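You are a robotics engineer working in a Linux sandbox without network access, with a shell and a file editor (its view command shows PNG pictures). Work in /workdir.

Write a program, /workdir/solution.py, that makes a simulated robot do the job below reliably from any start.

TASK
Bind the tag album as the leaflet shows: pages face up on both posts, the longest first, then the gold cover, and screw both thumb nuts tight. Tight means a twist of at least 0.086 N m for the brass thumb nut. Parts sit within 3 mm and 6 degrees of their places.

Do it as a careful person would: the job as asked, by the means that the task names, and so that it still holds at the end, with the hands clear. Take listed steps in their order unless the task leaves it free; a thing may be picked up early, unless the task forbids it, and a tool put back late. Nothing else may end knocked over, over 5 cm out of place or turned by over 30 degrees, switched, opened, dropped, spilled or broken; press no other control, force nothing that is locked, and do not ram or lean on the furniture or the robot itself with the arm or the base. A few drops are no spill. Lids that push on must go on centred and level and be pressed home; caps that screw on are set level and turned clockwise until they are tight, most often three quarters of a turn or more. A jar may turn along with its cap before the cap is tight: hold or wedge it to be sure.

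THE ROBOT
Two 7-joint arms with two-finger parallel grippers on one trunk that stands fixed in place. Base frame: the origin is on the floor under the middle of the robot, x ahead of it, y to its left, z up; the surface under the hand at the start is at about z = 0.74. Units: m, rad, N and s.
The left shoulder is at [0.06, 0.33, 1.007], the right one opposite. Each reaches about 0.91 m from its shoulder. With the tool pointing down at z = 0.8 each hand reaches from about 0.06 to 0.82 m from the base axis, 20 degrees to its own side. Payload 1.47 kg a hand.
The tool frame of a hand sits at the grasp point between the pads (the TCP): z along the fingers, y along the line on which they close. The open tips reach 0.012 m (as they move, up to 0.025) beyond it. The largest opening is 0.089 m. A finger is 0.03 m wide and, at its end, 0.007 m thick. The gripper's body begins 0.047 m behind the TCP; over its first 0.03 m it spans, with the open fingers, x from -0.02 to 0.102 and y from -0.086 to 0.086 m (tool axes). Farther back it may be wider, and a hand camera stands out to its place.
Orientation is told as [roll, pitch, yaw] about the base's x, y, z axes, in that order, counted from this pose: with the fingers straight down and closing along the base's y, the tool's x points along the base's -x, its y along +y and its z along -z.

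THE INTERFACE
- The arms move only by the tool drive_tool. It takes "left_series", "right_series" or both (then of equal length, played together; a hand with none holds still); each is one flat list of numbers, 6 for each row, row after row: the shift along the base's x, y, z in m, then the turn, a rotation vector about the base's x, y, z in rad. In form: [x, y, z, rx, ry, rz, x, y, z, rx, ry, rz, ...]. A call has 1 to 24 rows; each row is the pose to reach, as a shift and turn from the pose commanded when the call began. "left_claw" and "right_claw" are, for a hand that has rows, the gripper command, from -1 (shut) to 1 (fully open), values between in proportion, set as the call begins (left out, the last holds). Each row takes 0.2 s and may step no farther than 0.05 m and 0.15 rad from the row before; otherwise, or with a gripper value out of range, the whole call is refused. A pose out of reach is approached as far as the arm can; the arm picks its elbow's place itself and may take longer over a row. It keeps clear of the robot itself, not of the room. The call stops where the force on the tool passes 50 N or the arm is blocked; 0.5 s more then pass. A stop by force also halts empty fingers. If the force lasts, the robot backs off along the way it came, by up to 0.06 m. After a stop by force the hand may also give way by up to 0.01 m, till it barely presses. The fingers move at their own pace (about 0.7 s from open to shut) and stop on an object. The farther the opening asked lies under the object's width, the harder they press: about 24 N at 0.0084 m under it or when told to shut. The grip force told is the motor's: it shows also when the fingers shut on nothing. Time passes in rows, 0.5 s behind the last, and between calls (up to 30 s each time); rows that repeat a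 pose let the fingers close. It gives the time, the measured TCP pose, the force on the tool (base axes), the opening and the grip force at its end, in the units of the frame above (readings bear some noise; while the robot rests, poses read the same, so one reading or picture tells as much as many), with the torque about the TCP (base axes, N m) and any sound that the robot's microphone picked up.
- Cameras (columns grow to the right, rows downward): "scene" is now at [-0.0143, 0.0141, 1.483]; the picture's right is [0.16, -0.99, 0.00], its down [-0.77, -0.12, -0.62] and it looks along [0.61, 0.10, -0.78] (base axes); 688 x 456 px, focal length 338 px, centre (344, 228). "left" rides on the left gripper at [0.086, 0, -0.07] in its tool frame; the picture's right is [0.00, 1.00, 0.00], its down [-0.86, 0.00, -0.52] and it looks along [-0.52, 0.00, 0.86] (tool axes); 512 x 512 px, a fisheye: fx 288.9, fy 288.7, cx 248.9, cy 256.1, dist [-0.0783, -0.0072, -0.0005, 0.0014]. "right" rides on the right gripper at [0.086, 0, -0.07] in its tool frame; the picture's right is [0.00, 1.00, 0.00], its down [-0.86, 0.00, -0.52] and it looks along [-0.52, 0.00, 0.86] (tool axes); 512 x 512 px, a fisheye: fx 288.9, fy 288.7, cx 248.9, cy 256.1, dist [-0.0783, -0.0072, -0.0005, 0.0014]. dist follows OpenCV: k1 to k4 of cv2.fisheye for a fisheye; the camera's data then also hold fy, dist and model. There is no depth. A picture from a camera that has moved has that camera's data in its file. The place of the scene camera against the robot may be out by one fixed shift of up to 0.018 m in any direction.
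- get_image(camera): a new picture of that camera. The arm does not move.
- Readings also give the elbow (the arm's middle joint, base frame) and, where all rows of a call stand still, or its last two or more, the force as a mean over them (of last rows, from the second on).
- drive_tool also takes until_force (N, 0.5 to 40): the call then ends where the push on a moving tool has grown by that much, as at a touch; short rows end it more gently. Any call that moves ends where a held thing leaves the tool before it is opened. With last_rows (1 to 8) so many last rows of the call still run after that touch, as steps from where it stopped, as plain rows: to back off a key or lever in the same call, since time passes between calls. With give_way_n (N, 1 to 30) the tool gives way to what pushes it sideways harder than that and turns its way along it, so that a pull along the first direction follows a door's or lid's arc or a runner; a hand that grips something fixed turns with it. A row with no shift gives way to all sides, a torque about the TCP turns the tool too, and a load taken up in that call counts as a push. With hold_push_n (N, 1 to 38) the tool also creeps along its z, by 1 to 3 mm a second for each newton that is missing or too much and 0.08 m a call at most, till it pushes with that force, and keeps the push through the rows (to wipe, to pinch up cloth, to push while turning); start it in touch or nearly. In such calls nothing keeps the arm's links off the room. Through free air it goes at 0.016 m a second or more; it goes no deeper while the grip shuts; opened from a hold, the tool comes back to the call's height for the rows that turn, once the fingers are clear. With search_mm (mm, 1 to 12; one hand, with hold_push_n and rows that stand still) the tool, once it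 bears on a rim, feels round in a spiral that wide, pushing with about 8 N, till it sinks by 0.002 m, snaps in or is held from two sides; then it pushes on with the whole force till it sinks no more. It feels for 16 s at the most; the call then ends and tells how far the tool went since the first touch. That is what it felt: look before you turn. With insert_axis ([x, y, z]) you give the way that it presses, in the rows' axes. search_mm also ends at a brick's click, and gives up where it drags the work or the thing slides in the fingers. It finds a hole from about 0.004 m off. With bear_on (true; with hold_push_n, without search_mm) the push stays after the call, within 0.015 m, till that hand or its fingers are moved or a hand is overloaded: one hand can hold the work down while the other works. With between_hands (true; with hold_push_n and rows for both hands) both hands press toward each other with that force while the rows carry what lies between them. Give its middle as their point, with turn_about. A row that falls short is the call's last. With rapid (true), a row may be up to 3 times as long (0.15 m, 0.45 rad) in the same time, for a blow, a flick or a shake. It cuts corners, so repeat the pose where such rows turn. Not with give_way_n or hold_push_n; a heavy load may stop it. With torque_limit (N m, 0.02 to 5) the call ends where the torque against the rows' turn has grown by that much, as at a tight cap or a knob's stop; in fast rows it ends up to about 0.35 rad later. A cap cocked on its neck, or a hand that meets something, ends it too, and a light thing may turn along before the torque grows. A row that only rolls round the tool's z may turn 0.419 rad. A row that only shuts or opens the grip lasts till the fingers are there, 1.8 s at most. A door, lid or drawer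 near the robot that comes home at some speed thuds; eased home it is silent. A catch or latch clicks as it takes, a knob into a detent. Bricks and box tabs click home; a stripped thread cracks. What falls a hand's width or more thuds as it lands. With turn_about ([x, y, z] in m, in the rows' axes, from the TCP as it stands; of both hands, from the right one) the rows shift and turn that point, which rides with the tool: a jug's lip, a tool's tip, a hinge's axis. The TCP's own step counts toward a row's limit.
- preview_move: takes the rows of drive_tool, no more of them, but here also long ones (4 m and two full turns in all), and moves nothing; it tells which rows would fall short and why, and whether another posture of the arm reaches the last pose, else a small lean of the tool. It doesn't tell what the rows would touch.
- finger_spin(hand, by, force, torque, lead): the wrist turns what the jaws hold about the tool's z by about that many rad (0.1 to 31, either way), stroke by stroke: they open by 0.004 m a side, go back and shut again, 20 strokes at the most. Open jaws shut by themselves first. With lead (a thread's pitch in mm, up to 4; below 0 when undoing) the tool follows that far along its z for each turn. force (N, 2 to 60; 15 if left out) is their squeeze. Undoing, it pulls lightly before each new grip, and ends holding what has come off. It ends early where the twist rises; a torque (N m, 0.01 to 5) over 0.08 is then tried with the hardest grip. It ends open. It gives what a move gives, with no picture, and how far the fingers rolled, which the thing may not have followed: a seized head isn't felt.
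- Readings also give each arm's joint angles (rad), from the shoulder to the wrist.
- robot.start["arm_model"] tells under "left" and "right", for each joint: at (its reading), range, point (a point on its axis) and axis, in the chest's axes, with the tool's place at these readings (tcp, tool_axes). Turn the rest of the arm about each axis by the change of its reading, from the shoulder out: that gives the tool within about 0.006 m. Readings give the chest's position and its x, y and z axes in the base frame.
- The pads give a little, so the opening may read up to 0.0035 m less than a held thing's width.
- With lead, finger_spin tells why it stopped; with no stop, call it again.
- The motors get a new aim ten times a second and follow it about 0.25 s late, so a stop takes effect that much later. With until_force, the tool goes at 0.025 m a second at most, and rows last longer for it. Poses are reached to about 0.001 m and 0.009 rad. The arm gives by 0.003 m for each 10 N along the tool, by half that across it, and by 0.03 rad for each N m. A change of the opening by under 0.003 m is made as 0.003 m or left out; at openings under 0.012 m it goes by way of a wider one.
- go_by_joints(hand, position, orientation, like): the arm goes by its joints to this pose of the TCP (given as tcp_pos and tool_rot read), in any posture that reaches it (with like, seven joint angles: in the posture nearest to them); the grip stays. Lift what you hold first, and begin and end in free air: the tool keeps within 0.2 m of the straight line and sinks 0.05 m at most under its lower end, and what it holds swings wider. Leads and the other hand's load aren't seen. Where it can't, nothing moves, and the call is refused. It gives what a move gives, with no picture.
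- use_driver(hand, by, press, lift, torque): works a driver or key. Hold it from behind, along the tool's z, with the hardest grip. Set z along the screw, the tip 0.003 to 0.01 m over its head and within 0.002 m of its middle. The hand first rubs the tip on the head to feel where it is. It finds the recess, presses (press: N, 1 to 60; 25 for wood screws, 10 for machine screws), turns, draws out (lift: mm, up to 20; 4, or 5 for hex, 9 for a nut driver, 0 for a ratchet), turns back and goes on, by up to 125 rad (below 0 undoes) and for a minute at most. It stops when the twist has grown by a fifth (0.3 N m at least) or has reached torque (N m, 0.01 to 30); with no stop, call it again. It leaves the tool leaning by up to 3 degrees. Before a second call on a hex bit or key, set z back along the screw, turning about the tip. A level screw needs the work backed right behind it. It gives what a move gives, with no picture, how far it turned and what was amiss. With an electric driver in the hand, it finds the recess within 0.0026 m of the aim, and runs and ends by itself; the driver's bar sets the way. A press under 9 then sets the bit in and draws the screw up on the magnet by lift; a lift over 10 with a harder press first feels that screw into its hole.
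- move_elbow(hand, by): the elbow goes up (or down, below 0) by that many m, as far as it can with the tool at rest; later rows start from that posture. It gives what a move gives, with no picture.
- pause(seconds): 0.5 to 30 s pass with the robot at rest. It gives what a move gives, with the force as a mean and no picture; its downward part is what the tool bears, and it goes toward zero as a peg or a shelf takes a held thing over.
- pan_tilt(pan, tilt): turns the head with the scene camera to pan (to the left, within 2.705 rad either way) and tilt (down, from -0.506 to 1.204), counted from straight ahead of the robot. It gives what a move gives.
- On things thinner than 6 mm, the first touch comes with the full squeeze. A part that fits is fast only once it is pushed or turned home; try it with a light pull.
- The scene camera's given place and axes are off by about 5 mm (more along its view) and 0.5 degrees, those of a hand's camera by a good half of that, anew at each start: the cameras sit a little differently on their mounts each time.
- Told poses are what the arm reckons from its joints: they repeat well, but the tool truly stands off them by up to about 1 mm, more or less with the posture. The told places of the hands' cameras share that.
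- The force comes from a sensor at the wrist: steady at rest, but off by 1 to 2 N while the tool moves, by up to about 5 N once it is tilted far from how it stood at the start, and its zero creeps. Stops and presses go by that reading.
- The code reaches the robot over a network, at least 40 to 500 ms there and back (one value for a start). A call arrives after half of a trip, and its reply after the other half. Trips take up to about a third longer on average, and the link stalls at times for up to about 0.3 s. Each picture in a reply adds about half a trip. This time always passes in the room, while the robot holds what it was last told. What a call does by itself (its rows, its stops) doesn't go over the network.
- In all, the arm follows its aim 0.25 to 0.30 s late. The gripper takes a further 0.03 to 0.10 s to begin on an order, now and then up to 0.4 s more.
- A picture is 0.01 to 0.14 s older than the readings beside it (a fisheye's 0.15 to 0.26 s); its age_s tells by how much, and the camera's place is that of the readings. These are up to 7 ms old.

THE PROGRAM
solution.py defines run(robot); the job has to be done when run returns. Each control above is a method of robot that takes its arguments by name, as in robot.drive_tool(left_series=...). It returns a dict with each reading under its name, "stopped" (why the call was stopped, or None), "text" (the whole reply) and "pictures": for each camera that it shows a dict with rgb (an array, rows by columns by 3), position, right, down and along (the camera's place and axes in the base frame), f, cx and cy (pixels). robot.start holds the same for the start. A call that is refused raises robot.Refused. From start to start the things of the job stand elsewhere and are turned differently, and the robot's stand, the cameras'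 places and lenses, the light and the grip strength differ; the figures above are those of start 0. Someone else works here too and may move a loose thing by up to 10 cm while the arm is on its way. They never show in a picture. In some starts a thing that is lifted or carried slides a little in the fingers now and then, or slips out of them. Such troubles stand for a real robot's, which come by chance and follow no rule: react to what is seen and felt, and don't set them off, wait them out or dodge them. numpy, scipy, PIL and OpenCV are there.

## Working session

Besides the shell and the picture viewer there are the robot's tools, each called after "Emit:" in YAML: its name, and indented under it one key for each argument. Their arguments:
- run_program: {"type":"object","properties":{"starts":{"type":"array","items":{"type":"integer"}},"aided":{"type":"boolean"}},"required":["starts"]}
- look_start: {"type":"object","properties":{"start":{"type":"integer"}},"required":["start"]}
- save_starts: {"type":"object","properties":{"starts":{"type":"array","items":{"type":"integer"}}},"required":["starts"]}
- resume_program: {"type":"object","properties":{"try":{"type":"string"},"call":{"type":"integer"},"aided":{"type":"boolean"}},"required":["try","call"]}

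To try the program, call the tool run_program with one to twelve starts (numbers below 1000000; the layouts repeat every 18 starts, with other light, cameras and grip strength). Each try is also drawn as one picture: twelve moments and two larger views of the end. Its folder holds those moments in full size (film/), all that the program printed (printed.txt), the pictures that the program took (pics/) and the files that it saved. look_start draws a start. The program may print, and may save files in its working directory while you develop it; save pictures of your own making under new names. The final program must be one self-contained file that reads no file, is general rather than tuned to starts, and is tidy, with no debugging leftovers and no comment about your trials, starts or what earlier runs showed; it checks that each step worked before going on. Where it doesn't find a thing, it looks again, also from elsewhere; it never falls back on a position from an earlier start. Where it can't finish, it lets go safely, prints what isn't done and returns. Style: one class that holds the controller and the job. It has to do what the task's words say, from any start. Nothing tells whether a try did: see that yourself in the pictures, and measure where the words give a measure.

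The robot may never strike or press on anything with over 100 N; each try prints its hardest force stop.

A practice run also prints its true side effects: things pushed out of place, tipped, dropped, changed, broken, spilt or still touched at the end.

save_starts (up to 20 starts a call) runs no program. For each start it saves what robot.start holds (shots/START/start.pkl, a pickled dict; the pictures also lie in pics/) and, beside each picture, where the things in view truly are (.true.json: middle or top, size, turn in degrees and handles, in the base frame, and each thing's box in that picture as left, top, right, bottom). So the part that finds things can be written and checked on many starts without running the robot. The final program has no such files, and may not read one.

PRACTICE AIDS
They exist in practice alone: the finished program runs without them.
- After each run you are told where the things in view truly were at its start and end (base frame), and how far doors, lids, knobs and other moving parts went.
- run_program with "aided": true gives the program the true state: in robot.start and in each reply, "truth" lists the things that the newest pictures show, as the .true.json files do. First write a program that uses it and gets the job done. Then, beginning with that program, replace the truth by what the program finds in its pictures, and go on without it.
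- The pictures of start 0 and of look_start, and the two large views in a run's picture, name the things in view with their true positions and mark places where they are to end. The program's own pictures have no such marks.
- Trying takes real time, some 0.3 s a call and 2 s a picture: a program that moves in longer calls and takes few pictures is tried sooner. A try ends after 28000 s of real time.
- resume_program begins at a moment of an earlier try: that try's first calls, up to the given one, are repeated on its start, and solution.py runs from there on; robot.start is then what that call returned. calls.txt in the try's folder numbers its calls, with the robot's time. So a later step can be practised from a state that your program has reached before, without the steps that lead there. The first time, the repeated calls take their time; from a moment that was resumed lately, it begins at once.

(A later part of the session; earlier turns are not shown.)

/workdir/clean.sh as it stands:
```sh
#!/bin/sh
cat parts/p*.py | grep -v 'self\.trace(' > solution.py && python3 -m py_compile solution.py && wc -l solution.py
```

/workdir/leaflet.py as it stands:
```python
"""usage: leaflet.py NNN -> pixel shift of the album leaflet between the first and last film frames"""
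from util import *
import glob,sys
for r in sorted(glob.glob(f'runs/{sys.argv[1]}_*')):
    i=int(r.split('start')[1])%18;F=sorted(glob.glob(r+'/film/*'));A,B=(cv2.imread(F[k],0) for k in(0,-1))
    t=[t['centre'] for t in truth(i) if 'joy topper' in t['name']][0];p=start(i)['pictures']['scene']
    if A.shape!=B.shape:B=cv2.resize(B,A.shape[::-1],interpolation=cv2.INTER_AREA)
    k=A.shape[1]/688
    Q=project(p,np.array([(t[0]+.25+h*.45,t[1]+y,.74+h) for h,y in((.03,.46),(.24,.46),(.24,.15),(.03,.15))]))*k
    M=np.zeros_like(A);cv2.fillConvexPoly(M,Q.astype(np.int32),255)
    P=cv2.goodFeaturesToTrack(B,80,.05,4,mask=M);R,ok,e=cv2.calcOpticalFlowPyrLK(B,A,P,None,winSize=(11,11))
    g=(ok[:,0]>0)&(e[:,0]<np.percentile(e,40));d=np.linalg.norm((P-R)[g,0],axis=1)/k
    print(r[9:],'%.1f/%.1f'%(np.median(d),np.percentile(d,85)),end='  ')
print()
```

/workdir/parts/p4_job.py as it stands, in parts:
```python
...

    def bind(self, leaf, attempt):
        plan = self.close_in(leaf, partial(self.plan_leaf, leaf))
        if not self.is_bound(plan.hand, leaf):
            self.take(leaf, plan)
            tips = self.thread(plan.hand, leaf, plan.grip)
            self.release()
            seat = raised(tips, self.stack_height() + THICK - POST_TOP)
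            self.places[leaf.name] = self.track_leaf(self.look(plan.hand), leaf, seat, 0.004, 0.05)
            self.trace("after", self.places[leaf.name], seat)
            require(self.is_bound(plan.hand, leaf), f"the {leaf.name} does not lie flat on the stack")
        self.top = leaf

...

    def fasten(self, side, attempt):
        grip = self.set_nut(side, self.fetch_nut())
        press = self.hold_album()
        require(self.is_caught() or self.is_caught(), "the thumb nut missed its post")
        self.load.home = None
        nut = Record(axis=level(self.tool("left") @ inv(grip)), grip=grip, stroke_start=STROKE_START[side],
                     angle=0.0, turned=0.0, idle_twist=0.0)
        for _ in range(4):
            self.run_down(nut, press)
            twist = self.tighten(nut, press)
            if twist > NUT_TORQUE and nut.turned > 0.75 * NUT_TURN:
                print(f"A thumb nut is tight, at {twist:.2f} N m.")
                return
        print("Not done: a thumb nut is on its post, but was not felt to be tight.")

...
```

Emit:
run_program:
  starts: [151,152,153,154,155,156,157,158,159,160,161,162]

```text
start 151: the program ran to its end; ended at 830 s after 456 calls; force stops 0; side effects: none; picture: runs/044_start151/film.png
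truly, at the start (base frame, m): album back middle [0.519, -0.031, 0.751], turned -88.0 degrees; red album page middle [0.509, -0.22, 0.757], turned -90.0 degrees; green album page middle [0.65, 0.173, 0.757], turned -90.0 degrees; white album page middle [0.478, 0.175, 0.757], turned -90.0 degrees; blue album page middle [0.681, -0.22, 0.757], turned -90.0 degrees; pink album page middle [0.564, 0.174, 0.757], turned -90.0 degrees; gold album cover middle [0.595, -0.22, 0.757], turned -90.0 degrees; brass thumb nut middle [0.397, -0.144, 0.747], turned -138.0 degrees; brass thumb nut middle [0.406, -0.056, 0.747], turned -66.0 degrees; white joy topper middle [0.505, -0.39, 0.765], turned -90.0 degrees; page rest middle [0.595, -0.22, 0.748], turned -90.0 degrees; page rest middle [0.564, 0.174, 0.748], turned -90.0 degrees; rainbow trimmings board middle [0.59, -0.39, 0.751], turned -90.0 degrees; thick rainbow tag middle [0.655, -0.357, 0.763], turned -90.0 degrees; berry sprig middle [0.635, -0.429, 0.765], turned -90.0 degrees; fir sprig middle [0.69, -0.428, 0.765], turned -90.0 degrees
truly, at the end (base frame, m): album back middle [0.514, -0.03, 0.751], turned -87.0 degrees; red album page middle [0.515, -0.024, 0.744], turned -87.0 degrees; green album page middle [0.514, -0.018, 0.746], turned -87.0 degrees; white album page middle [0.513, -0.013, 0.749], turned -87.0 degrees; blue album page middle [0.513, -0.007, 0.751], turned -87.0 degrees; pink album page middle [0.513, -0.002, 0.753], turned -87.0 degrees; gold album cover middle [0.513, 0.004, 0.756], turned -87.0 degrees; brass thumb nut middle [0.494, 0.032, 0.764], turned 63.0 degrees; brass thumb nut middle [0.528, 0.034, 0.764], turned 149.0 degrees; white joy topper middle [0.505, -0.39,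 0.765], turned -90.0 degrees; silver jewel middle [0.58, -0.43, 0.765], turned -90.0 degrees; rainbow trimmings board middle [0.59, -0.39, 0.751], turned -90.0 degrees; berry sprig middle [0.635, -0.429, 0.765], turned -90.0 degrees; thick rainbow tag middle [0.655, -0.357, 0.763], turned -90.0 degrees; page rest middle [0.564, 0.174, 0.748], turned -90.0 degrees; fir sprig middle [0.69, -0.428, 0.765], turned -90.0 degrees
A thumb nut is tight, at 0.18 N m.
A thumb nut is tight, at 0.19 N m.

start 152: the program ran to its end; ended at 985 s after 515 calls; force stops 0; side effects: none; picture: runs/044_start152/film.png
truly, at the start (base frame, m): album back middle [0.626, 0.01, 0.751], turned -77.0 degrees; red album page middle [0.491, -0.153, 0.757], turned -98.0 degrees; green album page middle [0.717, 0.163, 0.757], turned -93.0 degrees; white album page middle [0.545, 0.171, 0.757], turned -93.0 degrees; blue album page middle [0.661, -0.178, 0.757], turned -98.0 degrees; pink album page middle [0.631, 0.167, 0.757], turned -93.0 degrees; gold album cover middle [0.576, -0.165, 0.757], turned -98.0 degrees; brass thumb nut middle [0.521, -0.011, 0.747], turned -14.0 degrees; brass thumb nut middle [0.715, 0.014, 0.747], turned -33.0 degrees; page rest middle [0.576, -0.165, 0.748], turned -98.0 degrees; white joy topper middle [0.555, -0.34, 0.765], turned -90.0 degrees; silver jewel middle [0.63, -0.38, 0.765], turned -90.0 degrees; page rest middle [0.631, 0.167, 0.748], turned -93.0 degrees; rainbow trimmings board middle [0.64, -0.34, 0.751], turned -90.0 degrees; thick rainbow tag middle [0.705, -0.307, 0.763], turned -90.0 degrees; berry sprig middle [0.685, -0.379, 0.765], turned -90.0 degrees
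truly, at the end (base frame, m): album back middle [0.624, 0.01, 0.751], turned -79.0 degrees; red album page middle [0.623, 0.016, 0.744], turned -79.0 degrees; green album page middle [0.623, 0.021, 0.746], turned -78.0 degrees; white album page middle [0.621, 0.026, 0.749], turned -78.0 degrees; blue album page middle [0.621, 0.032, 0.751], turned -78.0 degrees; pink album page middle [0.62, 0.037, 0.753], turned -78.0 degrees; gold album cover middle [0.619, 0.042, 0.756], turned -78.0 degrees; brass thumb nut middle [0.628, 0.075, 0.764], turned -151.0 degrees; brass thumb nut middle [0.595, 0.068, 0.764], turned -114.0 degrees; white joy topper middle [0.555, -0.34, 0.765], turned -90.0 degrees; silver jewel middle [0.63, -0.38, 0.765], turned -90.0 degrees; rainbow trimmings board middle [0.64, -0.34, 0.751], turned -90.0 degrees; berry sprig middle [0.685, -0.379, 0.765], turned -90.0 degrees; page rest middle [0.631, 0.167, 0.748], turned -93.0 degrees; thick rainbow tag middle [0.705, -0.307, 0.763], turned -90.0 degrees; page rest middle [0.576, -0.165, 0.748], turned -98.0 degrees
A thumb nut is tight, at 0.19 N m.
Setback: the left arm was stopped: stopped in row 6 (left hand): the held thing left the tool; the commanded pose is now the measured one.
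A thumb nut is tight, at 0.16 N m.

start 153: the program ran to its end; ended at 880 s after 476 calls; force stops 0; side effects: none; picture: runs/044_start153/film.png
truly, at the start (base frame, m): album back middle [0.598, -0.04, 0.751], turned -79.0 degrees; red album page middle [0.562, -0.278, 0.757], turned -92.0 degrees; green album page middle [0.709, 0.11, 0.757], turned -93.0 degrees; white album page middle [0.537, 0.12, 0.757], turned -93.0 degrees; blue album page middle [0.734, -0.285, 0.757], turned -92.0 degrees; pink album page middle [0.623, 0.115, 0.757], turned -93.0 degrees; gold album cover middle [0.648, -0.281, 0.757], turned -92.0 degrees; brass thumb nut middle [0.678, -0.193, 0.747], turned -72.0 degrees; brass thumb nut middle [0.752, -0.013, 0.747], turned 83.0 degrees; page rest middle [0.648, -0.281, 0.748], turned -92.0 degrees; white joy topper middle [0.555, -0.44, 0.765], turned -90.0 degrees; thick rainbow tag middle [0.705, -0.407, 0.763], turned -90.0 degrees; rainbow trimmings board middle [0.64, -0.44, 0.751], turned -90.0 degrees; silver jewel middle [0.63, -0.48, 0.765], turned -90.0 degrees; berry sprig middle [0.685, -0.48, 0.765], turned -90.0 degrees; fir sprig middle [0.74, -0.479, 0.765], turned -90.0 degrees
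truly, at the end (base frame, m): album back middle [0.598, -0.04, 0.751], turned -75.0 degrees; red album page middle [0.597, -0.034, 0.744], turned -74.0 degrees; green album page middle [0.595, -0.029, 0.746], turned -74.0 degrees; white album page middle [0.594, -0.024, 0.749], turned -75.0 degrees; blue album page middle [0.591, -0.018, 0.751], turned -75.0 degrees; pink album page middle [0.592, -0.013, 0.753], turned -73.0 degrees; gold album cover middle [0.591, -0.008, 0.756], turned -73.0 degrees; brass thumb nut middle [0.566, 0.017, 0.764], turned 150.0 degrees; brass thumb nut middle [0.598, 0.025, 0.764], turned -84.0 degrees; white joy topper middle [0.555, -0.44, 0.765], turned -90.0 degrees; silver jewel middle [0.63, -0.48, 0.765], turned -90.0 degrees; rainbow trimmings board middle [0.64, -0.44, 0.751], turned -90.0 degrees; berry sprig middle [0.685, -0.48, 0.765], turned -90.0 degrees; thick rainbow tag middle [0.705, -0.407, 0.763], turned -90.0 degrees; page rest middle [0.648, -0.281, 0.748], turned -92.0 degrees; fir sprig middle [0.74, -0.479, 0.765], turned -90.0 degrees
A thumb nut is tight, at 0.12 N m.
A thumb nut is tight, at 0.17 N m.

start 154: the program ran to its end; ended at 751 s after 469 calls; force stops 0; side effects: none; picture: runs/044_start154/film.png
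truly, at the start (base frame, m): album back middle [0.624, 0.042, 0.751], turned -78.0 degrees; red album page middle [0.483, -0.152, 0.757], turned -102.0 degrees; green album page middle [0.734, 0.215, 0.757], turned -85.0 degrees; white album page middle [0.562, 0.2, 0.757], turned -85.0 degrees; blue album page middle [0.651, -0.189, 0.757], turned -102.0 degrees; pink album page middle [0.648, 0.208, 0.757], turned -85.0 degrees; gold album cover middle [0.567, -0.171, 0.757], turned -102.0 degrees; brass thumb nut middle [0.526, 0.068, 0.747], turned 87.0 degrees; brass thumb nut middle [0.671, -0.078, 0.747], turned -46.0 degrees; white joy topper middle [0.555, -0.34, 0.765], turned -90.0 degrees; page rest middle [0.567, -0.171, 0.748], turned -102.0 degrees; page rest middle [0.648, 0.208, 0.748], turned -85.0 degrees; silver jewel middle [0.63, -0.38, 0.765], turned -90.0 degrees; rainbow trimmings board middle [0.64, -0.34, 0.751], turned -90.0 degrees; thick rainbow tag middle [0.705, -0.307, 0.763], turned -90.0 degrees; berry sprig middle [0.685, -0.379, 0.765], turned -90.0 degrees
truly, at the end (base frame, m): album back middle [0.62, 0.041, 0.751], turned -80.0 degrees; red album page middle [0.62, 0.047, 0.744], turned -80.0 degrees; green album page middle [0.618, 0.053, 0.746], turned -80.0 degrees; white album page middle [0.618, 0.058, 0.749], turned -80.0 degrees; blue album page middle [0.617, 0.064, 0.751], turned -80.0 degrees; pink album page middle [0.616, 0.069, 0.753], turned -80.0 degrees; gold album cover middle [0.614, 0.074, 0.756], turned -79.0 degrees; brass thumb nut middle [0.625, 0.106, 0.764], turned -53.0 degrees; brass thumb nut middle [0.592, 0.1, 0.764], turned 167.0 degrees; white joy topper middle [0.555, -0.34, 0.765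], turned -90.0 degrees; silver jewel middle [0.63, -0.38, 0.765], turned -90.0 degrees; rainbow trimmings board middle [0.64, -0.34, 0.751], turned -90.0 degrees; berry sprig middle [0.685, -0.379, 0.765], turned -90.0 degrees; page rest middle [0.648, 0.208, 0.748], turned -85.0 degrees; page rest middle [0.567, -0.171, 0.748], turned -102.0 degrees; thick rainbow tag middle [0.705, -0.307, 0.763], turned -90.0 degrees
A thumb nut is tight, at 0.17 N m.
A thumb nut is tight, at 0.18 N m.

start 155: the program ran to its end; ended at 885 s after 469 calls; force stops 0; side effects: none; picture: runs/044_start155/film.png
truly, at the start (base frame, m): album back middle [0.602, 0.001, 0.751], turned -71.0 degrees; red album page middle [0.518, -0.178, 0.757], turned -92.0 degrees; green album page middle [0.732, 0.147, 0.757], turned -100.0 degrees; white album page middle [0.563, 0.178, 0.757], turned -100.0 degrees; blue album page middle [0.69, -0.183, 0.757], turned -92.0 degrees; pink album page middle [0.648, 0.162, 0.757], turned -100.0 degrees; gold album cover middle [0.604, -0.181, 0.757], turned -92.0 degrees; brass thumb nut middle [0.474, 0.054, 0.747], turned -32.0 degrees; brass thumb nut middle [0.831, 0.218, 0.747], turned -27.0 degrees; white joy topper middle [0.555, -0.34, 0.765], turned -90.0 degrees; page rest middle [0.604, -0.181, 0.748], turned -92.0 degrees; page rest middle [0.648, 0.162, 0.748], turned -100.0 degrees; silver jewel middle [0.63, -0.38, 0.765], turned -90.0 degrees; rainbow trimmings board middle [0.64, -0.34, 0.751], turned -90.0 degrees; thick rainbow tag middle [0.705, -0.307, 0.763], turned -90.0 degrees; berry sprig middle [0.685, -0.379, 0.765], turned -90.0 degrees
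truly, at the end (base frame, m): album back middle [0.599, 0.0, 0.751], turned -73.0 degrees; red album page middle [0.597, 0.004, 0.744], turned -73.0 degrees; green album page middle [0.596, 0.01, 0.746], turned -73.0 degrees; white album page middle [0.594, 0.015, 0.749], turned -73.0 degrees; blue album page middle [0.592, 0.02, 0.751], turned -73.0 degrees; pink album page middle [0.591, 0.026, 0.753], turned -73.0 degrees; gold album cover middle [0.589, 0.031, 0.756], turned -72.0 degrees; brass thumb nut middle [0.596, 0.065, 0.764], turned -160.0 degrees; brass thumb nut middle [0.564, 0.055, 0.764], turned -164.0 degrees; white joy topper middle [0.555, -0.34, 0.765], turned -90.0 degrees; silver jewel middle [0.63, -0.38, 0.765], turned -90.0 degrees; rainbow trimmings board middle [0.64, -0.34, 0.751], turned -90.0 degrees; berry sprig middle [0.685, -0.379, 0.765], turned -90.0 degrees; thick rainbow tag middle [0.705, -0.307, 0.763], turned -90.0 degrees; page rest middle [0.648, 0.162, 0.748], turned -100.0 degrees; page rest middle [0.604, -0.181, 0.748], turned -92.0 degrees
A thumb nut is tight, at 0.17 N m.
A thumb nut is tight, at 0.17 N m.

start 156: the program ran to its end; ended at 850 s after 453 calls; force stops 0; side effects: none; picture: runs/044_start156/film.png
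truly, at the start (base frame, m): album back middle [0.539, 0.061, 0.751], turned -90.0 degrees; red album page middle [0.416, -0.087, 0.757], turned -111.0 degrees; green album page middle [0.683, 0.226, 0.757], turned -91.0 degrees; white album page middle [0.511, 0.23, 0.757], turned -91.0 degrees; blue album page middle [0.576, -0.149, 0.757], turned -111.0 degrees; pink album page middle [0.597, 0.228, 0.757], turned -91.0 degrees; gold album cover middle [0.496, -0.118, 0.757], turned -111.0 degrees; brass thumb nut middle [0.611, -0.006, 0.747], turned 180.0 degrees; brass thumb nut middle [0.401, 0.128, 0.747], turned -55.0 degrees; white joy topper middle [0.505, -0.29, 0.765], turned -90.0 degrees; page rest middle [0.496, -0.118, 0.748], turned -111.0 degrees; silver jewel middle [0.58, -0.33, 0.765], turned -90.0 degrees; rainbow trimmings board middle [0.59, -0.29, 0.751], turned -90.0 degrees; thick rainbow tag middle [0.655, -0.257, 0.763], turned -90.0 degrees; berry sprig middle [0.635, -0.329, 0.765], turned -90.0 degrees; fir sprig middle [0.69, -0.328, 0.765], turned -90.0 degrees
truly, at the end (base frame, m): album back middle [0.531, 0.057, 0.751], turned -88.0 degrees; red album page middle [0.531, 0.062, 0.744], turned -89.0 degrees; green album page middle [0.531, 0.068, 0.746], turned -89.0 degrees; white album page middle [0.531, 0.073, 0.749], turned -89.0 degrees; blue album page middle [0.531, 0.079, 0.751], turned -89.0 degrees; pink album page middle [0.53, 0.084, 0.753], turned -88.0 degrees; gold album cover middle [0.53, 0.09, 0.756], turned -88.0 degrees; brass thumb nut middle [0.546, 0.121, 0.764], turned 3.0 degrees; brass thumb nut middle [0.512, 0.12, 0.764], turned 144.0 degrees; white joy topper middle [0.505, -0.29, 0.765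], turned -90.0 degrees; silver jewel middle [0.58, -0.33, 0.765], turned -90.0 degrees; rainbow trimmings board middle [0.59, -0.29, 0.751], turned -90.0 degrees; berry sprig middle [0.635, -0.329, 0.765], turned -90.0 degrees; page rest middle [0.597, 0.228, 0.748], turned -91.0 degrees; burgundy trimmings board middle [0.59, -0.66, 0.751], turned -90.0 degrees; sample card middle [0.685, -0.475, 0.745], turned -90.0 degrees
A thumb nut is tight, at 0.19 N m.
A thumb nut is tight, at 0.17 N m.

start 157: the program ran to its end; ended at 754 s after 465 calls; force stops 0; side effects: none; picture: runs/044_start157/film.png
truly, at the start (base frame, m): album back middle [0.523, -0.066, 0.751], turned -81.0 degrees; red album page middle [0.502, -0.234, 0.757], turned -85.0 degrees; green album page middle [0.623, 0.138, 0.757], turned -76.0 degrees; white album page middle [0.456, 0.095, 0.757], turned -76.0 degrees; blue album page middle [0.673, -0.218, 0.757], turned -85.0 degrees; pink album page middle [0.539, 0.116, 0.757], turned -76.0 degrees; gold album cover middle [0.588, -0.226, 0.757], turned -85.0 degrees; brass thumb nut middle [0.601, -0.124, 0.747], turned 23.0 degrees; brass thumb nut middle [0.653, -0.103, 0.747], turned 150.0 degrees; page rest middle [0.539, 0.116, 0.748], turned -76.0 degrees; white joy topper middle [0.505, -0.39, 0.765], turned -90.0 degrees; page rest middle [0.588, -0.226, 0.748], turned -85.0 degrees; rainbow trimmings board middle [0.59, -0.39, 0.751], turned -90.0 degrees; silver jewel middle [0.58, -0.43, 0.765], turned -90.0 degrees; thick rainbow tag middle [0.655, -0.357, 0.763], turned -90.0 degrees; berry sprig middle [0.635, -0.429, 0.765], turned -90.0 degrees
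truly, at the end (base frame, m): album back middle [0.522, -0.066, 0.751], turned -78.0 degrees; red album page middle [0.522, -0.061, 0.744], turned -78.0 degrees; green album page middle [0.522, -0.054, 0.746], turned -77.0 degrees; white album page middle [0.52, -0.049, 0.749], turned -77.0 degrees; blue album page middle [0.52, -0.043, 0.751], turned -76.0 degrees; pink album page middle [0.519, -0.038, 0.753], turned -76.0 degrees; gold album cover middle [0.517, -0.033, 0.756], turned -76.0 degrees; brass thumb nut middle [0.526, 0.0, 0.764], turned -118.0 degrees; brass thumb nut middle [0.493, -0.007, 0.764], turned 3.0 degrees; white joy topper middle [0.505, -0.39, 0.765], turned -90.0 degrees; silver jewel middle [0.58, -0.43, 0.765], turned -90.0 degrees; rainbow trimmings board middle [0.59, -0.39, 0.751], turned -90.0 degrees; berry sprig middle [0.635, -0.429, 0.765], turned -90.0 degrees; thick rainbow tag middle [0.655, -0.357, 0.763], turned -90.0 degrees; fir sprig middle [0.69, -0.428, 0.765], turned -90.0 degrees; page rest middle [0.588, -0.226, 0.748], turned -85.0 degrees
A thumb nut is tight, at 0.20 N m.
A thumb nut is tight, at 0.22 N m.

start 158: the program ran to its end; ended at 821 s after 454 calls; force stops 0; side effects: none; picture: runs/044_start158/film.png
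truly, at the start (base frame, m): album back middle [0.581, -0.043, 0.751], turned -88.0 degrees; red album page middle [0.477, -0.232, 0.757], turned -85.0 degrees; green album page middle [0.669, 0.158, 0.757], turned -91.0 degrees; white album page middle [0.497, 0.16, 0.757], turned -91.0 degrees; blue album page middle [0.648, -0.215, 0.757], turned -85.0 degrees; pink album page middle [0.583, 0.159, 0.757], turned -91.0 degrees; gold album cover middle [0.563, -0.224, 0.757], turned -85.0 degrees; brass thumb nut middle [0.67, -0.015, 0.747], turned 151.0 degrees; brass thumb nut middle [0.484, -0.047, 0.747], turned -152.0 degrees; page rest middle [0.563, -0.224, 0.748], turned -85.0 degrees; white joy topper middle [0.505, -0.39, 0.765], turned -90.0 degrees; thick rainbow tag middle [0.655, -0.357, 0.763], turned -90.0 degrees; rainbow trimmings board middle [0.59, -0.39, 0.751], turned -90.0 degrees; silver jewel middle [0.58, -0.43, 0.765], turned -90.0 degrees; berry sprig middle [0.635, -0.429, 0.765], turned -90.0 degrees; page rest middle [0.583, 0.159, 0.748], turned -91.0 degrees
truly, at the end (base frame, m): album back middle [0.578, -0.04, 0.751], turned -85.0 degrees; red album page middle [0.578, -0.035, 0.744], turned -84.0 degrees; green album page middle [0.577, -0.029, 0.746], turned -84.0 degrees; white album page middle [0.577, -0.024, 0.749], turned -84.0 degrees; blue album page middle [0.576, -0.019, 0.751], turned -84.0 degrees; pink album page middle [0.576, -0.012, 0.753], turned -84.0 degrees; gold album cover middle [0.575, -0.008, 0.756], turned -84.0 degrees; brass thumb nut middle [0.59, 0.024, 0.764], turned 5.0 degrees; brass thumb nut middle [0.556, 0.021, 0.764], turned 52.0 degrees; white joy topper middle [0.505, -0.39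, 0.765], turned -90.0 degrees; silver jewel middle [0.58, -0.43, 0.765], turned -90.0 degrees; rainbow trimmings board middle [0.59, -0.39, 0.751], turned -90.0 degrees; berry sprig middle [0.635, -0.429, 0.765], turned -90.0 degrees; thick rainbow tag middle [0.655, -0.357, 0.763], turned -90.0 degrees; page rest middle [0.563, -0.223, 0.748], turned -85.0 degrees; fir sprig middle [0.69, -0.428, 0.765], turned -90.0 degrees
A thumb nut is tight, at 0.17 N m.
A thumb nut is tight, at 0.19 N m.

start 159: the program ran to its end; ended at 940 s after 519 calls; force stops 0; side effects: none; picture: runs/044_start159/film.png
truly, at the start (base frame, m): album back middle [0.535, -0.055, 0.751], turned -105.0 degrees; red album page middle [0.454, -0.267, 0.757], turned -87.0 degrees; green album page middle [0.637, 0.104, 0.757], turned -92.0 degrees; white album page middle [0.465, 0.111, 0.757], turned -92.0 degrees; blue album page middle [0.626, -0.257, 0.757], turned -87.0 degrees; pink album page middle [0.551, 0.108, 0.757], turned -92.0 degrees; gold album cover middle [0.54, -0.262, 0.757], turned -87.0 degrees; brass thumb nut middle [0.636, 0.007, 0.747], turned -127.0 degrees; brass thumb nut middle [0.62, -0.062, 0.747], turned -88.0 degrees; page rest middle [0.54, -0.262, 0.748], turned -87.0 degrees; white joy topper middle [0.505, -0.44, 0.765], turned -90.0 degrees; rainbow trimmings board middle [0.59, -0.44, 0.751], turned -90.0 degrees; thick rainbow tag middle [0.655, -0.407, 0.763], turned -90.0 degrees; silver jewel middle [0.58, -0.48, 0.765], turned -90.0 degrees; berry sprig middle [0.635, -0.48, 0.765], turned -90.0 degrees; fir sprig middle [0.69, -0.479, 0.765], turned -90.0 degrees
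truly, at the end (base frame, m): album back middle [0.534, -0.053, 0.751], turned -103.0 degrees; red album page middle [0.536, -0.047, 0.744], turned -104.0 degrees; green album page middle [0.537, -0.042, 0.746], turned -103.0 degrees; white album page middle [0.538, -0.038, 0.749], turned -103.0 degrees; blue album page middle [0.537, -0.031, 0.751], turned -106.0 degrees; pink album page middle [0.541, -0.027, 0.753], turned -102.0 degrees; gold album cover middle [0.542, -0.021, 0.756], turned -101.0 degrees; brass thumb nut middle [0.532, 0.012, 0.764], turned -101.0 degrees; brass thumb nut middle [0.565, 0.004, 0.764], turned 108.0 degrees; white joy topper middle [0.505, -0.44, 0.765], turned -90.0 degrees; silver jewel middle [0.58, -0.48, 0.765], turned -90.0 degrees; rainbow trimmings board middle [0.59, -0.44, 0.751], turned -90.0 degrees; berry sprig middle [0.635, -0.48, 0.765], turned -90.0 degrees; page rest middle [0.54, -0.262, 0.748], turned -87.0 degrees; thick rainbow tag middle [0.655, -0.407, 0.763], turned -90.0 degrees; fir sprig middle [0.69, -0.479, 0.765], turned -90.0 degrees
A thumb nut is tight, at 0.18 N m.
Setback: the left arm was stopped: stopped in row 5 (left hand): the held thing left the tool; the commanded pose is now the measured one.
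A thumb nut is tight, at 0.20 N m.

start 160: the program ran to its end; ended at 791 s after 474 calls; force stops 0; side effects: none; picture: runs/044_start160/film.png
truly, at the start (base frame, m): album back middle [0.562, -0.054, 0.751], turned -91.0 degrees; red album page middle [0.467, -0.208, 0.757], turned -91.0 degrees; green album page middle [0.68, 0.151, 0.757], turned -82.0 degrees; white album page middle [0.51, 0.126, 0.757], turned -82.0 degrees; blue album page middle [0.639, -0.211, 0.757], turned -91.0 degrees; pink album page middle [0.595, 0.138, 0.757], turned -82.0 degrees; gold album cover middle [0.553, -0.21, 0.757], turned -91.0 degrees; brass thumb nut middle [0.684, -0.08, 0.747], turned -26.0 degrees; brass thumb nut middle [0.46, -0.093, 0.747], turned 145.0 degrees; page rest middle [0.595, 0.138, 0.748], turned -82.0 degrees; page rest middle [0.553, -0.21, 0.748], turned -91.0 degrees; white joy topper middle [0.505, -0.39, 0.765], turned -90.0 degrees; silver jewel middle [0.58, -0.43, 0.765], turned -90.0 degrees; rainbow trimmings board middle [0.59, -0.39, 0.751], turned -90.0 degrees; thick rainbow tag middle [0.655, -0.357, 0.763], turned -90.0 degrees; berry sprig middle [0.635, -0.429, 0.765], turned -90.0 degrees
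truly, at the end (base frame, m): album back middle [0.558, -0.051, 0.751], turned -88.0 degrees; red album page middle [0.558, -0.045, 0.744], turned -87.0 degrees; green album page middle [0.558, -0.04, 0.746], turned -88.0 degrees; white album page middle [0.558, -0.034, 0.749], turned -88.0 degrees; blue album page middle [0.557, -0.029, 0.751], turned -88.0 degrees; pink album page middle [0.557, -0.024, 0.753], turned -88.0 degrees; gold album cover middle [0.556, -0.018, 0.756], turned -88.0 degrees; brass thumb nut middle [0.539, 0.012, 0.764], turned 177.0 degrees; brass thumb nut middle [0.573, 0.013, 0.764], turned -1.0 degrees; white joy topper middle [0.505, -0.39, 0.765], turned -90.0 degrees; silver jewel middle [0.58, -0.43, 0.765], turned -90.0 degrees; rainbow trimmings board middle [0.59, -0.39, 0.751], turned -90.0 degrees; berry sprig middle [0.635, -0.429, 0.765], turned -90.0 degrees; thick rainbow tag middle [0.655, -0.357, 0.763], turned -90.0 degrees; fir sprig middle [0.69, -0.428, 0.765], turned -90.0 degrees; page rest middle [0.553, -0.21, 0.748], turned -91.0 degrees
A thumb nut is tight, at 0.19 N m.
A thumb nut is tight, at 0.21 N m.

start 161: the program ran to its end; ended at 963 s after 490 calls; force stops 0; side effects: none; picture: runs/044_start161/film.png
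truly, at the start (base frame, m): album back middle [0.649, -0.084, 0.751], turned -87.0 degrees; red album page middle [0.6, -0.26, 0.757], turned -99.0 degrees; green album page middle [0.676, 0.089, 0.757], turned -101.0 degrees; white album page middle [0.507, 0.121, 0.757], turned -101.0 degrees; blue album page middle [0.769, -0.286, 0.757], turned -99.0 degrees; pink album page middle [0.591, 0.105, 0.757], turned -101.0 degrees; gold album cover middle [0.684, -0.273, 0.757], turned -99.0 degrees; brass thumb nut middle [0.527, -0.092, 0.747], turned 100.0 degrees; brass thumb nut middle [0.673, -0.351, 0.747], turned 7.0 degrees; page rest middle [0.591, 0.105, 0.748], turned -101.0 degrees; white joy topper middle [0.605, -0.44, 0.765], turned -90.0 degrees; silver jewel middle [0.68, -0.48, 0.765], turned -90.0 degrees; rainbow trimmings board middle [0.69, -0.44, 0.751], turned -90.0 degrees; page rest middle [0.684, -0.273, 0.748], turned -99.0 degrees; berry sprig middle [0.735, -0.48, 0.765], turned -90.0 degrees; thick rainbow tag middle [0.755, -0.407, 0.763], turned -90.0 degrees
truly, at the end (base frame, m): album back middle [0.647, -0.084, 0.751], turned -89.0 degrees; red album page middle [0.647, -0.08, 0.744], turned -89.0 degrees; green album page middle [0.646, -0.073, 0.746], turned -89.0 degrees; white album page middle [0.646, -0.068, 0.749], turned -89.0 degrees; blue album page middle [0.646, -0.062, 0.751], turned -89.0 degrees; pink album page middle [0.646, -0.057, 0.753], turned -89.0 degrees; gold album cover middle [0.646, -0.051, 0.756], turned -88.0 degrees; brass thumb nut middle [0.662, -0.021, 0.764], turned -45.0 degrees; brass thumb nut middle [0.628, -0.022, 0.764], turned -138.0 degrees; white joy topper middle [0.605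, -0.44, 0.765], turned -90.0 degrees; silver jewel middle [0.68, -0.48, 0.765], turned -90.0 degrees; rainbow trimmings board middle [0.69, -0.44, 0.751], turned -90.0 degrees; berry sprig middle [0.735, -0.48, 0.765], turned -90.0 degrees; page rest middle [0.684, -0.273, 0.748], turned -99.0 degrees; page rest middle [0.591, 0.105, 0.748], turned -101.0 degrees; thick rainbow tag middle [0.755, -0.407, 0.763], turned -90.0 degrees
A thumb nut is tight, at 0.11 N m.
A thumb nut is tight, at 0.14 N m.

start 162: the program ran to its end; ended at 866 s after 459 calls; force stops 0; side effects: none; picture: runs/044_start162/film.png
truly, at the start (base frame, m): album back middle [0.605, 0.097, 0.751], turned -59.0 degrees; red album page middle [0.541, -0.122, 0.757], turned -98.0 degrees; green album page middle [0.719, 0.261, 0.757], turned -88.0 degrees; white album page middle [0.547, 0.254, 0.757], turned -88.0 degrees; blue album page middle [0.712, -0.145, 0.757], turned -98.0 degrees; pink album page middle [0.633, 0.257, 0.757], turned -88.0 degrees; gold album cover middle [0.626, -0.133, 0.757], turned -98.0 degrees; brass thumb nut middle [0.39, 0.074, 0.747], turned 51.0 degrees; brass thumb nut middle [0.642, -0.026, 0.747], turned 168.0 degrees; white joy topper middle [0.555, -0.29, 0.765], turned -90.0 degrees; page rest middle [0.626, -0.133, 0.748], turned -98.0 degrees; rainbow trimmings board middle [0.64, -0.29, 0.751], turned -90.0 degrees; page rest middle [0.633, 0.257, 0.748], turned -88.0 degrees; thick rainbow tag middle [0.705, -0.257, 0.763], turned -90.0 degrees; berry sprig middle [0.685, -0.33, 0.765], turned -90.0 degrees
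truly, at the end (base frame, m): album back middle [0.602, 0.097, 0.751], turned -61.0 degrees; red album page middle [0.6, 0.101, 0.744], turned -61.0 degrees; green album page middle [0.596, 0.106, 0.746], turned -61.0 degrees; white album page middle [0.593, 0.11, 0.749], turned -61.0 degrees; blue album page middle [0.59, 0.115, 0.751], turned -61.0 degrees; pink album page middle [0.588, 0.12, 0.753], turned -61.0 degrees; gold album cover middle [0.586, 0.125, 0.756], turned -60.0 degrees; brass thumb nut middle [0.585, 0.16, 0.764], turned -64.0 degrees; brass thumb nut middle [0.556, 0.143, 0.764], turned 45.0 degrees; white joy topper middle [0.555, -0.29, 0.765], turned -90.0 degrees; silver jewel middle [0.63, -0.33, 0.765], turned -90.0 degrees; page rest middle [0.633, 0.257, 0.748], turned -88.0 degrees; rainbow trimmings board middle [0.64, -0.29, 0.751], turned -90.0 degrees; berry sprig middle [0.685, -0.33, 0.765], turned -90.0 degrees; burgundy trimmings board middle [0.64, -0.66, 0.751], turned -90.0 degrees; sample card middle [0.735, -0.475, 0.745], turned -90.0 degrees
A thumb nut is tight, at 0.17 N m.
A thumb nut is tight, at 0.18 N m.
```

```bash
cd /workdir && export OMP_NUM_THREADS=1 OPENBLAS_NUM_THREADS=1; python3 summ.py 044 | tr -d '\n' | sed 's/044_start/\n/g' | sed -E 's/\| (red|green|white|blue|pink|gold):[lr][^|]*//g; s/c\([^)]*\) //g; s/\*\*[^*]*\*\*/SLIP/g' | cut -c1-300; echo; python3 leaflet.py 044 | cut -c1-80; ./clean.sh; awk 'length>120' solution.py; python3 -m pyflakes solution.py 2>&1 | head -5; python3 - <<'E'
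import ast,re
src=open('/workdir/solution.py').read();t=ast.parse(src)
names=[n.id for a in t.body if isinstance(a,ast.Assign) for x in a.targets for n in ast.walk(x) if isinstance(n,ast.Name)]+[f.name for f in ast.walk(t) if isinstance(f,ast.FunctionDef)]+[a.asname or a.name for i in t.body if isinstance(i,(ast.Import,ast.ImportFrom)) for a in i.names]
print('unused',[n for n in names if len(re.findall(r'\b'+n+r'\b',src))<2])
for f in ast.walk(t):
    if isinstance(f,ast.FunctionDef):
        st={n.id for n in ast.walk(f) if isinstance(n,ast.Name) and isinstance(n.ctx,ast.Store)}|{a.arg for a in f.args.args};ld={n.id for n in ast.walk(f) if isinstance(n,ast.Name) and isinstance(n.ctx,ast.Load)}
        if st-ld-{'_'}: print(f.name,st-ld-{'_'})
E
grep -n "#" solution.py | grep -v -- "-----" | cut -c1-140
```

```text
151 t=819.3 | thumb:l set-2.0 p4.8 33.84Tz-0.08g28! T13,17,12,18,16,13,8,3,10 | thumb:l set-2.2 p5.2 34.11Tz-0.07g28! T18,14,9,5,8,10,14,13,19
152 t=973.7 | thumb:l set-2.4 p4.6 33.71Tz-0.09g28! T6,15,19,10,8,5,8,7,16 | thumb:l 0.15 | thumb:l     SLIP | thumb:l | thumb:l | thumb:l set-1.1 p4.9 31.02Tz-0.03g28 34.18Tz-0.09g28! T16,16,14,11,7,7,10,15,16
153 t=868.9 | thumb:r 0.30 | thumb:l set-1.9 p4.8 33.95Tz-0.04g28! T12,6,10,11,10,9,8,12,12 | thumb:r | thumb:l set-2.0 p4.5 34.19Tz-0.04g28! T12,15,17,13,10,6,4,4,11
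154 t=741.2 | thumb:l set-0.9 p4.4 33.79Tz-0.08g28! T15,17,11,10,7,11,11,16,16 | thumb:r | thumb:l set-0.9 p4.8 34.15Tz-0.09g28! T7,8,9,9,16,14,12,16,18
155 t=873.7 | thumb:l set-1.4 p4.9 33.73Tz-0.08g28! T11,11,11,13,17,17,14,11,4 | thumb:l 0.30 | thumb:l set-1.4 p4.9 34.28Tz-0.11g28! T10,15,14,17,17,12,6,5,9
156 t=838.6 | thumb:l set-1.4 p4.9 33.83Tz-0.09g28! T11,13,14,16,17,19,15,12,8 | thumb:l set-1.6 p4.8 34.29Tz-0.08g28! T17,15,17,12,9,8,11,9,15
157 t=745.1 | thumb:l set-1.6 p5.0 33.76Tz-0.12g28! T14,15,17,16,20,18,14,3,11 | thumb:r | thumb:l set-1.1 p4.8 34.27Tz-0.09g28! T9,17,16,22,22,16,9,8,8
158 t=810.7 | thumb:l set-0.9 p4.8 33.81Tz0.02g29! T7,11,14,16,17,16,17,11,8 | thumb:l set-3.6 p4.8 34.19Tz-0.10g28! T16,18,19,14,15,10,8,13,10
159 t=929.3 | thumb:l set-2.6 p4.6 33.82Tz-0.08g28! T17,10,8,10,8,16,18,17,18 | thumb:l     SLIP | thumb:r | thumb:l | thumb:l | thumb:l | thumb:l set-3.3 p4.8 34.21Tz-0.09g28! T14,17,17,20,17,9,8,14,11
160 t=780.9 | thumb:l set-3.1 p4.8 33.81Tz-0.10g28! T9,10,11,14,19,17,17,17,10 | thumb:r | thumb:l set-2.8 p4.9 34.21Tz-0.12g28! T9,15,18,21,18,14,10,6,11
161 t=951.6 | thumb:l set-1.8 p4.7 34.05Tz-0.09g22! T3,7,10,11,9,8,9,3,2 | thumb:r | thumb:l set-1.4 p4.8 34.34Tz-0.07g22! T2,3,10,6,10,10,3,1,2 34.55Tz-0.03g22! T3,5,12,11,14,8,3,3,5
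162 t=854.4 | thumb:l set-2.4 p5.1 34.0Tz0.01g28! T8,9,12,11,15,17,17,12,7 | thumb:l set-2.2 p5.0 34.15Tz-0.05g28! T18,18,13,7,5,7,13,15,18

start151 0.1/0.1  start152 0.1/0.2  start153 0.0/0.1  start154 0.1/0.1  start155
1008 solution.py
python3.13: No module named pyflakes
unused ['__init__']
bind {'attempt'}
fasten {'attempt'}
20:# Fingers that shut in one go ride up over a thing that they barely overlap.
31:# The leaves in binding order. Tint is the mean (log red/green, log blue/green) against the table.
32:# A leaf's frame lies on its face midway between the holes, with x toward its pointed end.
45:# A nut's frame lies in the middle of its underside.
51:# Tipping a nut over: at this spin of the wrist, the left tool can lean far with the elbow high.
53:# The hand's angles against the album. The second nut's short strokes keep the fingers off the first.
552:        # Standing in the trough of a page rest, it looks about as large as when it lies.
700:        # A page has play on the posts, but brass stands out against it.
805:            # Always tipped the same way round, it stands upright after three times at the most.
809:            # So far out a nut is beside the leaflets, and the hand comes from its own side.
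```

```bash
cd /workdir && python3 leaflet.py 044; sed -i 's/def bind(self, leaf, attempt)/def bind(self, leaf, _attempt)/; s/def fasten(self, side, attempt)/def fasten(self, side, _attempt)/' parts/p4_job.py && ./clean.sh && cp solution.py final_v1.py && grep -n -E "trace|pickle|open\(|truth|class " solution.py; md5sum solution.py
```

```text
start151 0.1/0.1  start152 0.1/0.2  start153 0.0/0.1  start154 0.1/0.1  start155 0.1/0.2  start156 0.1/0.2  start157 0.1/0.1  start158 0.1/0.2  start159 0.0/0.0  start160 0.1/0.2  start161 0.1/0.1  start162 0.0/0.0  
1008 solution.py
98:class AlbumBinder:
f0ab11b9a8cbbca62b93da2891608254  solution.py
```

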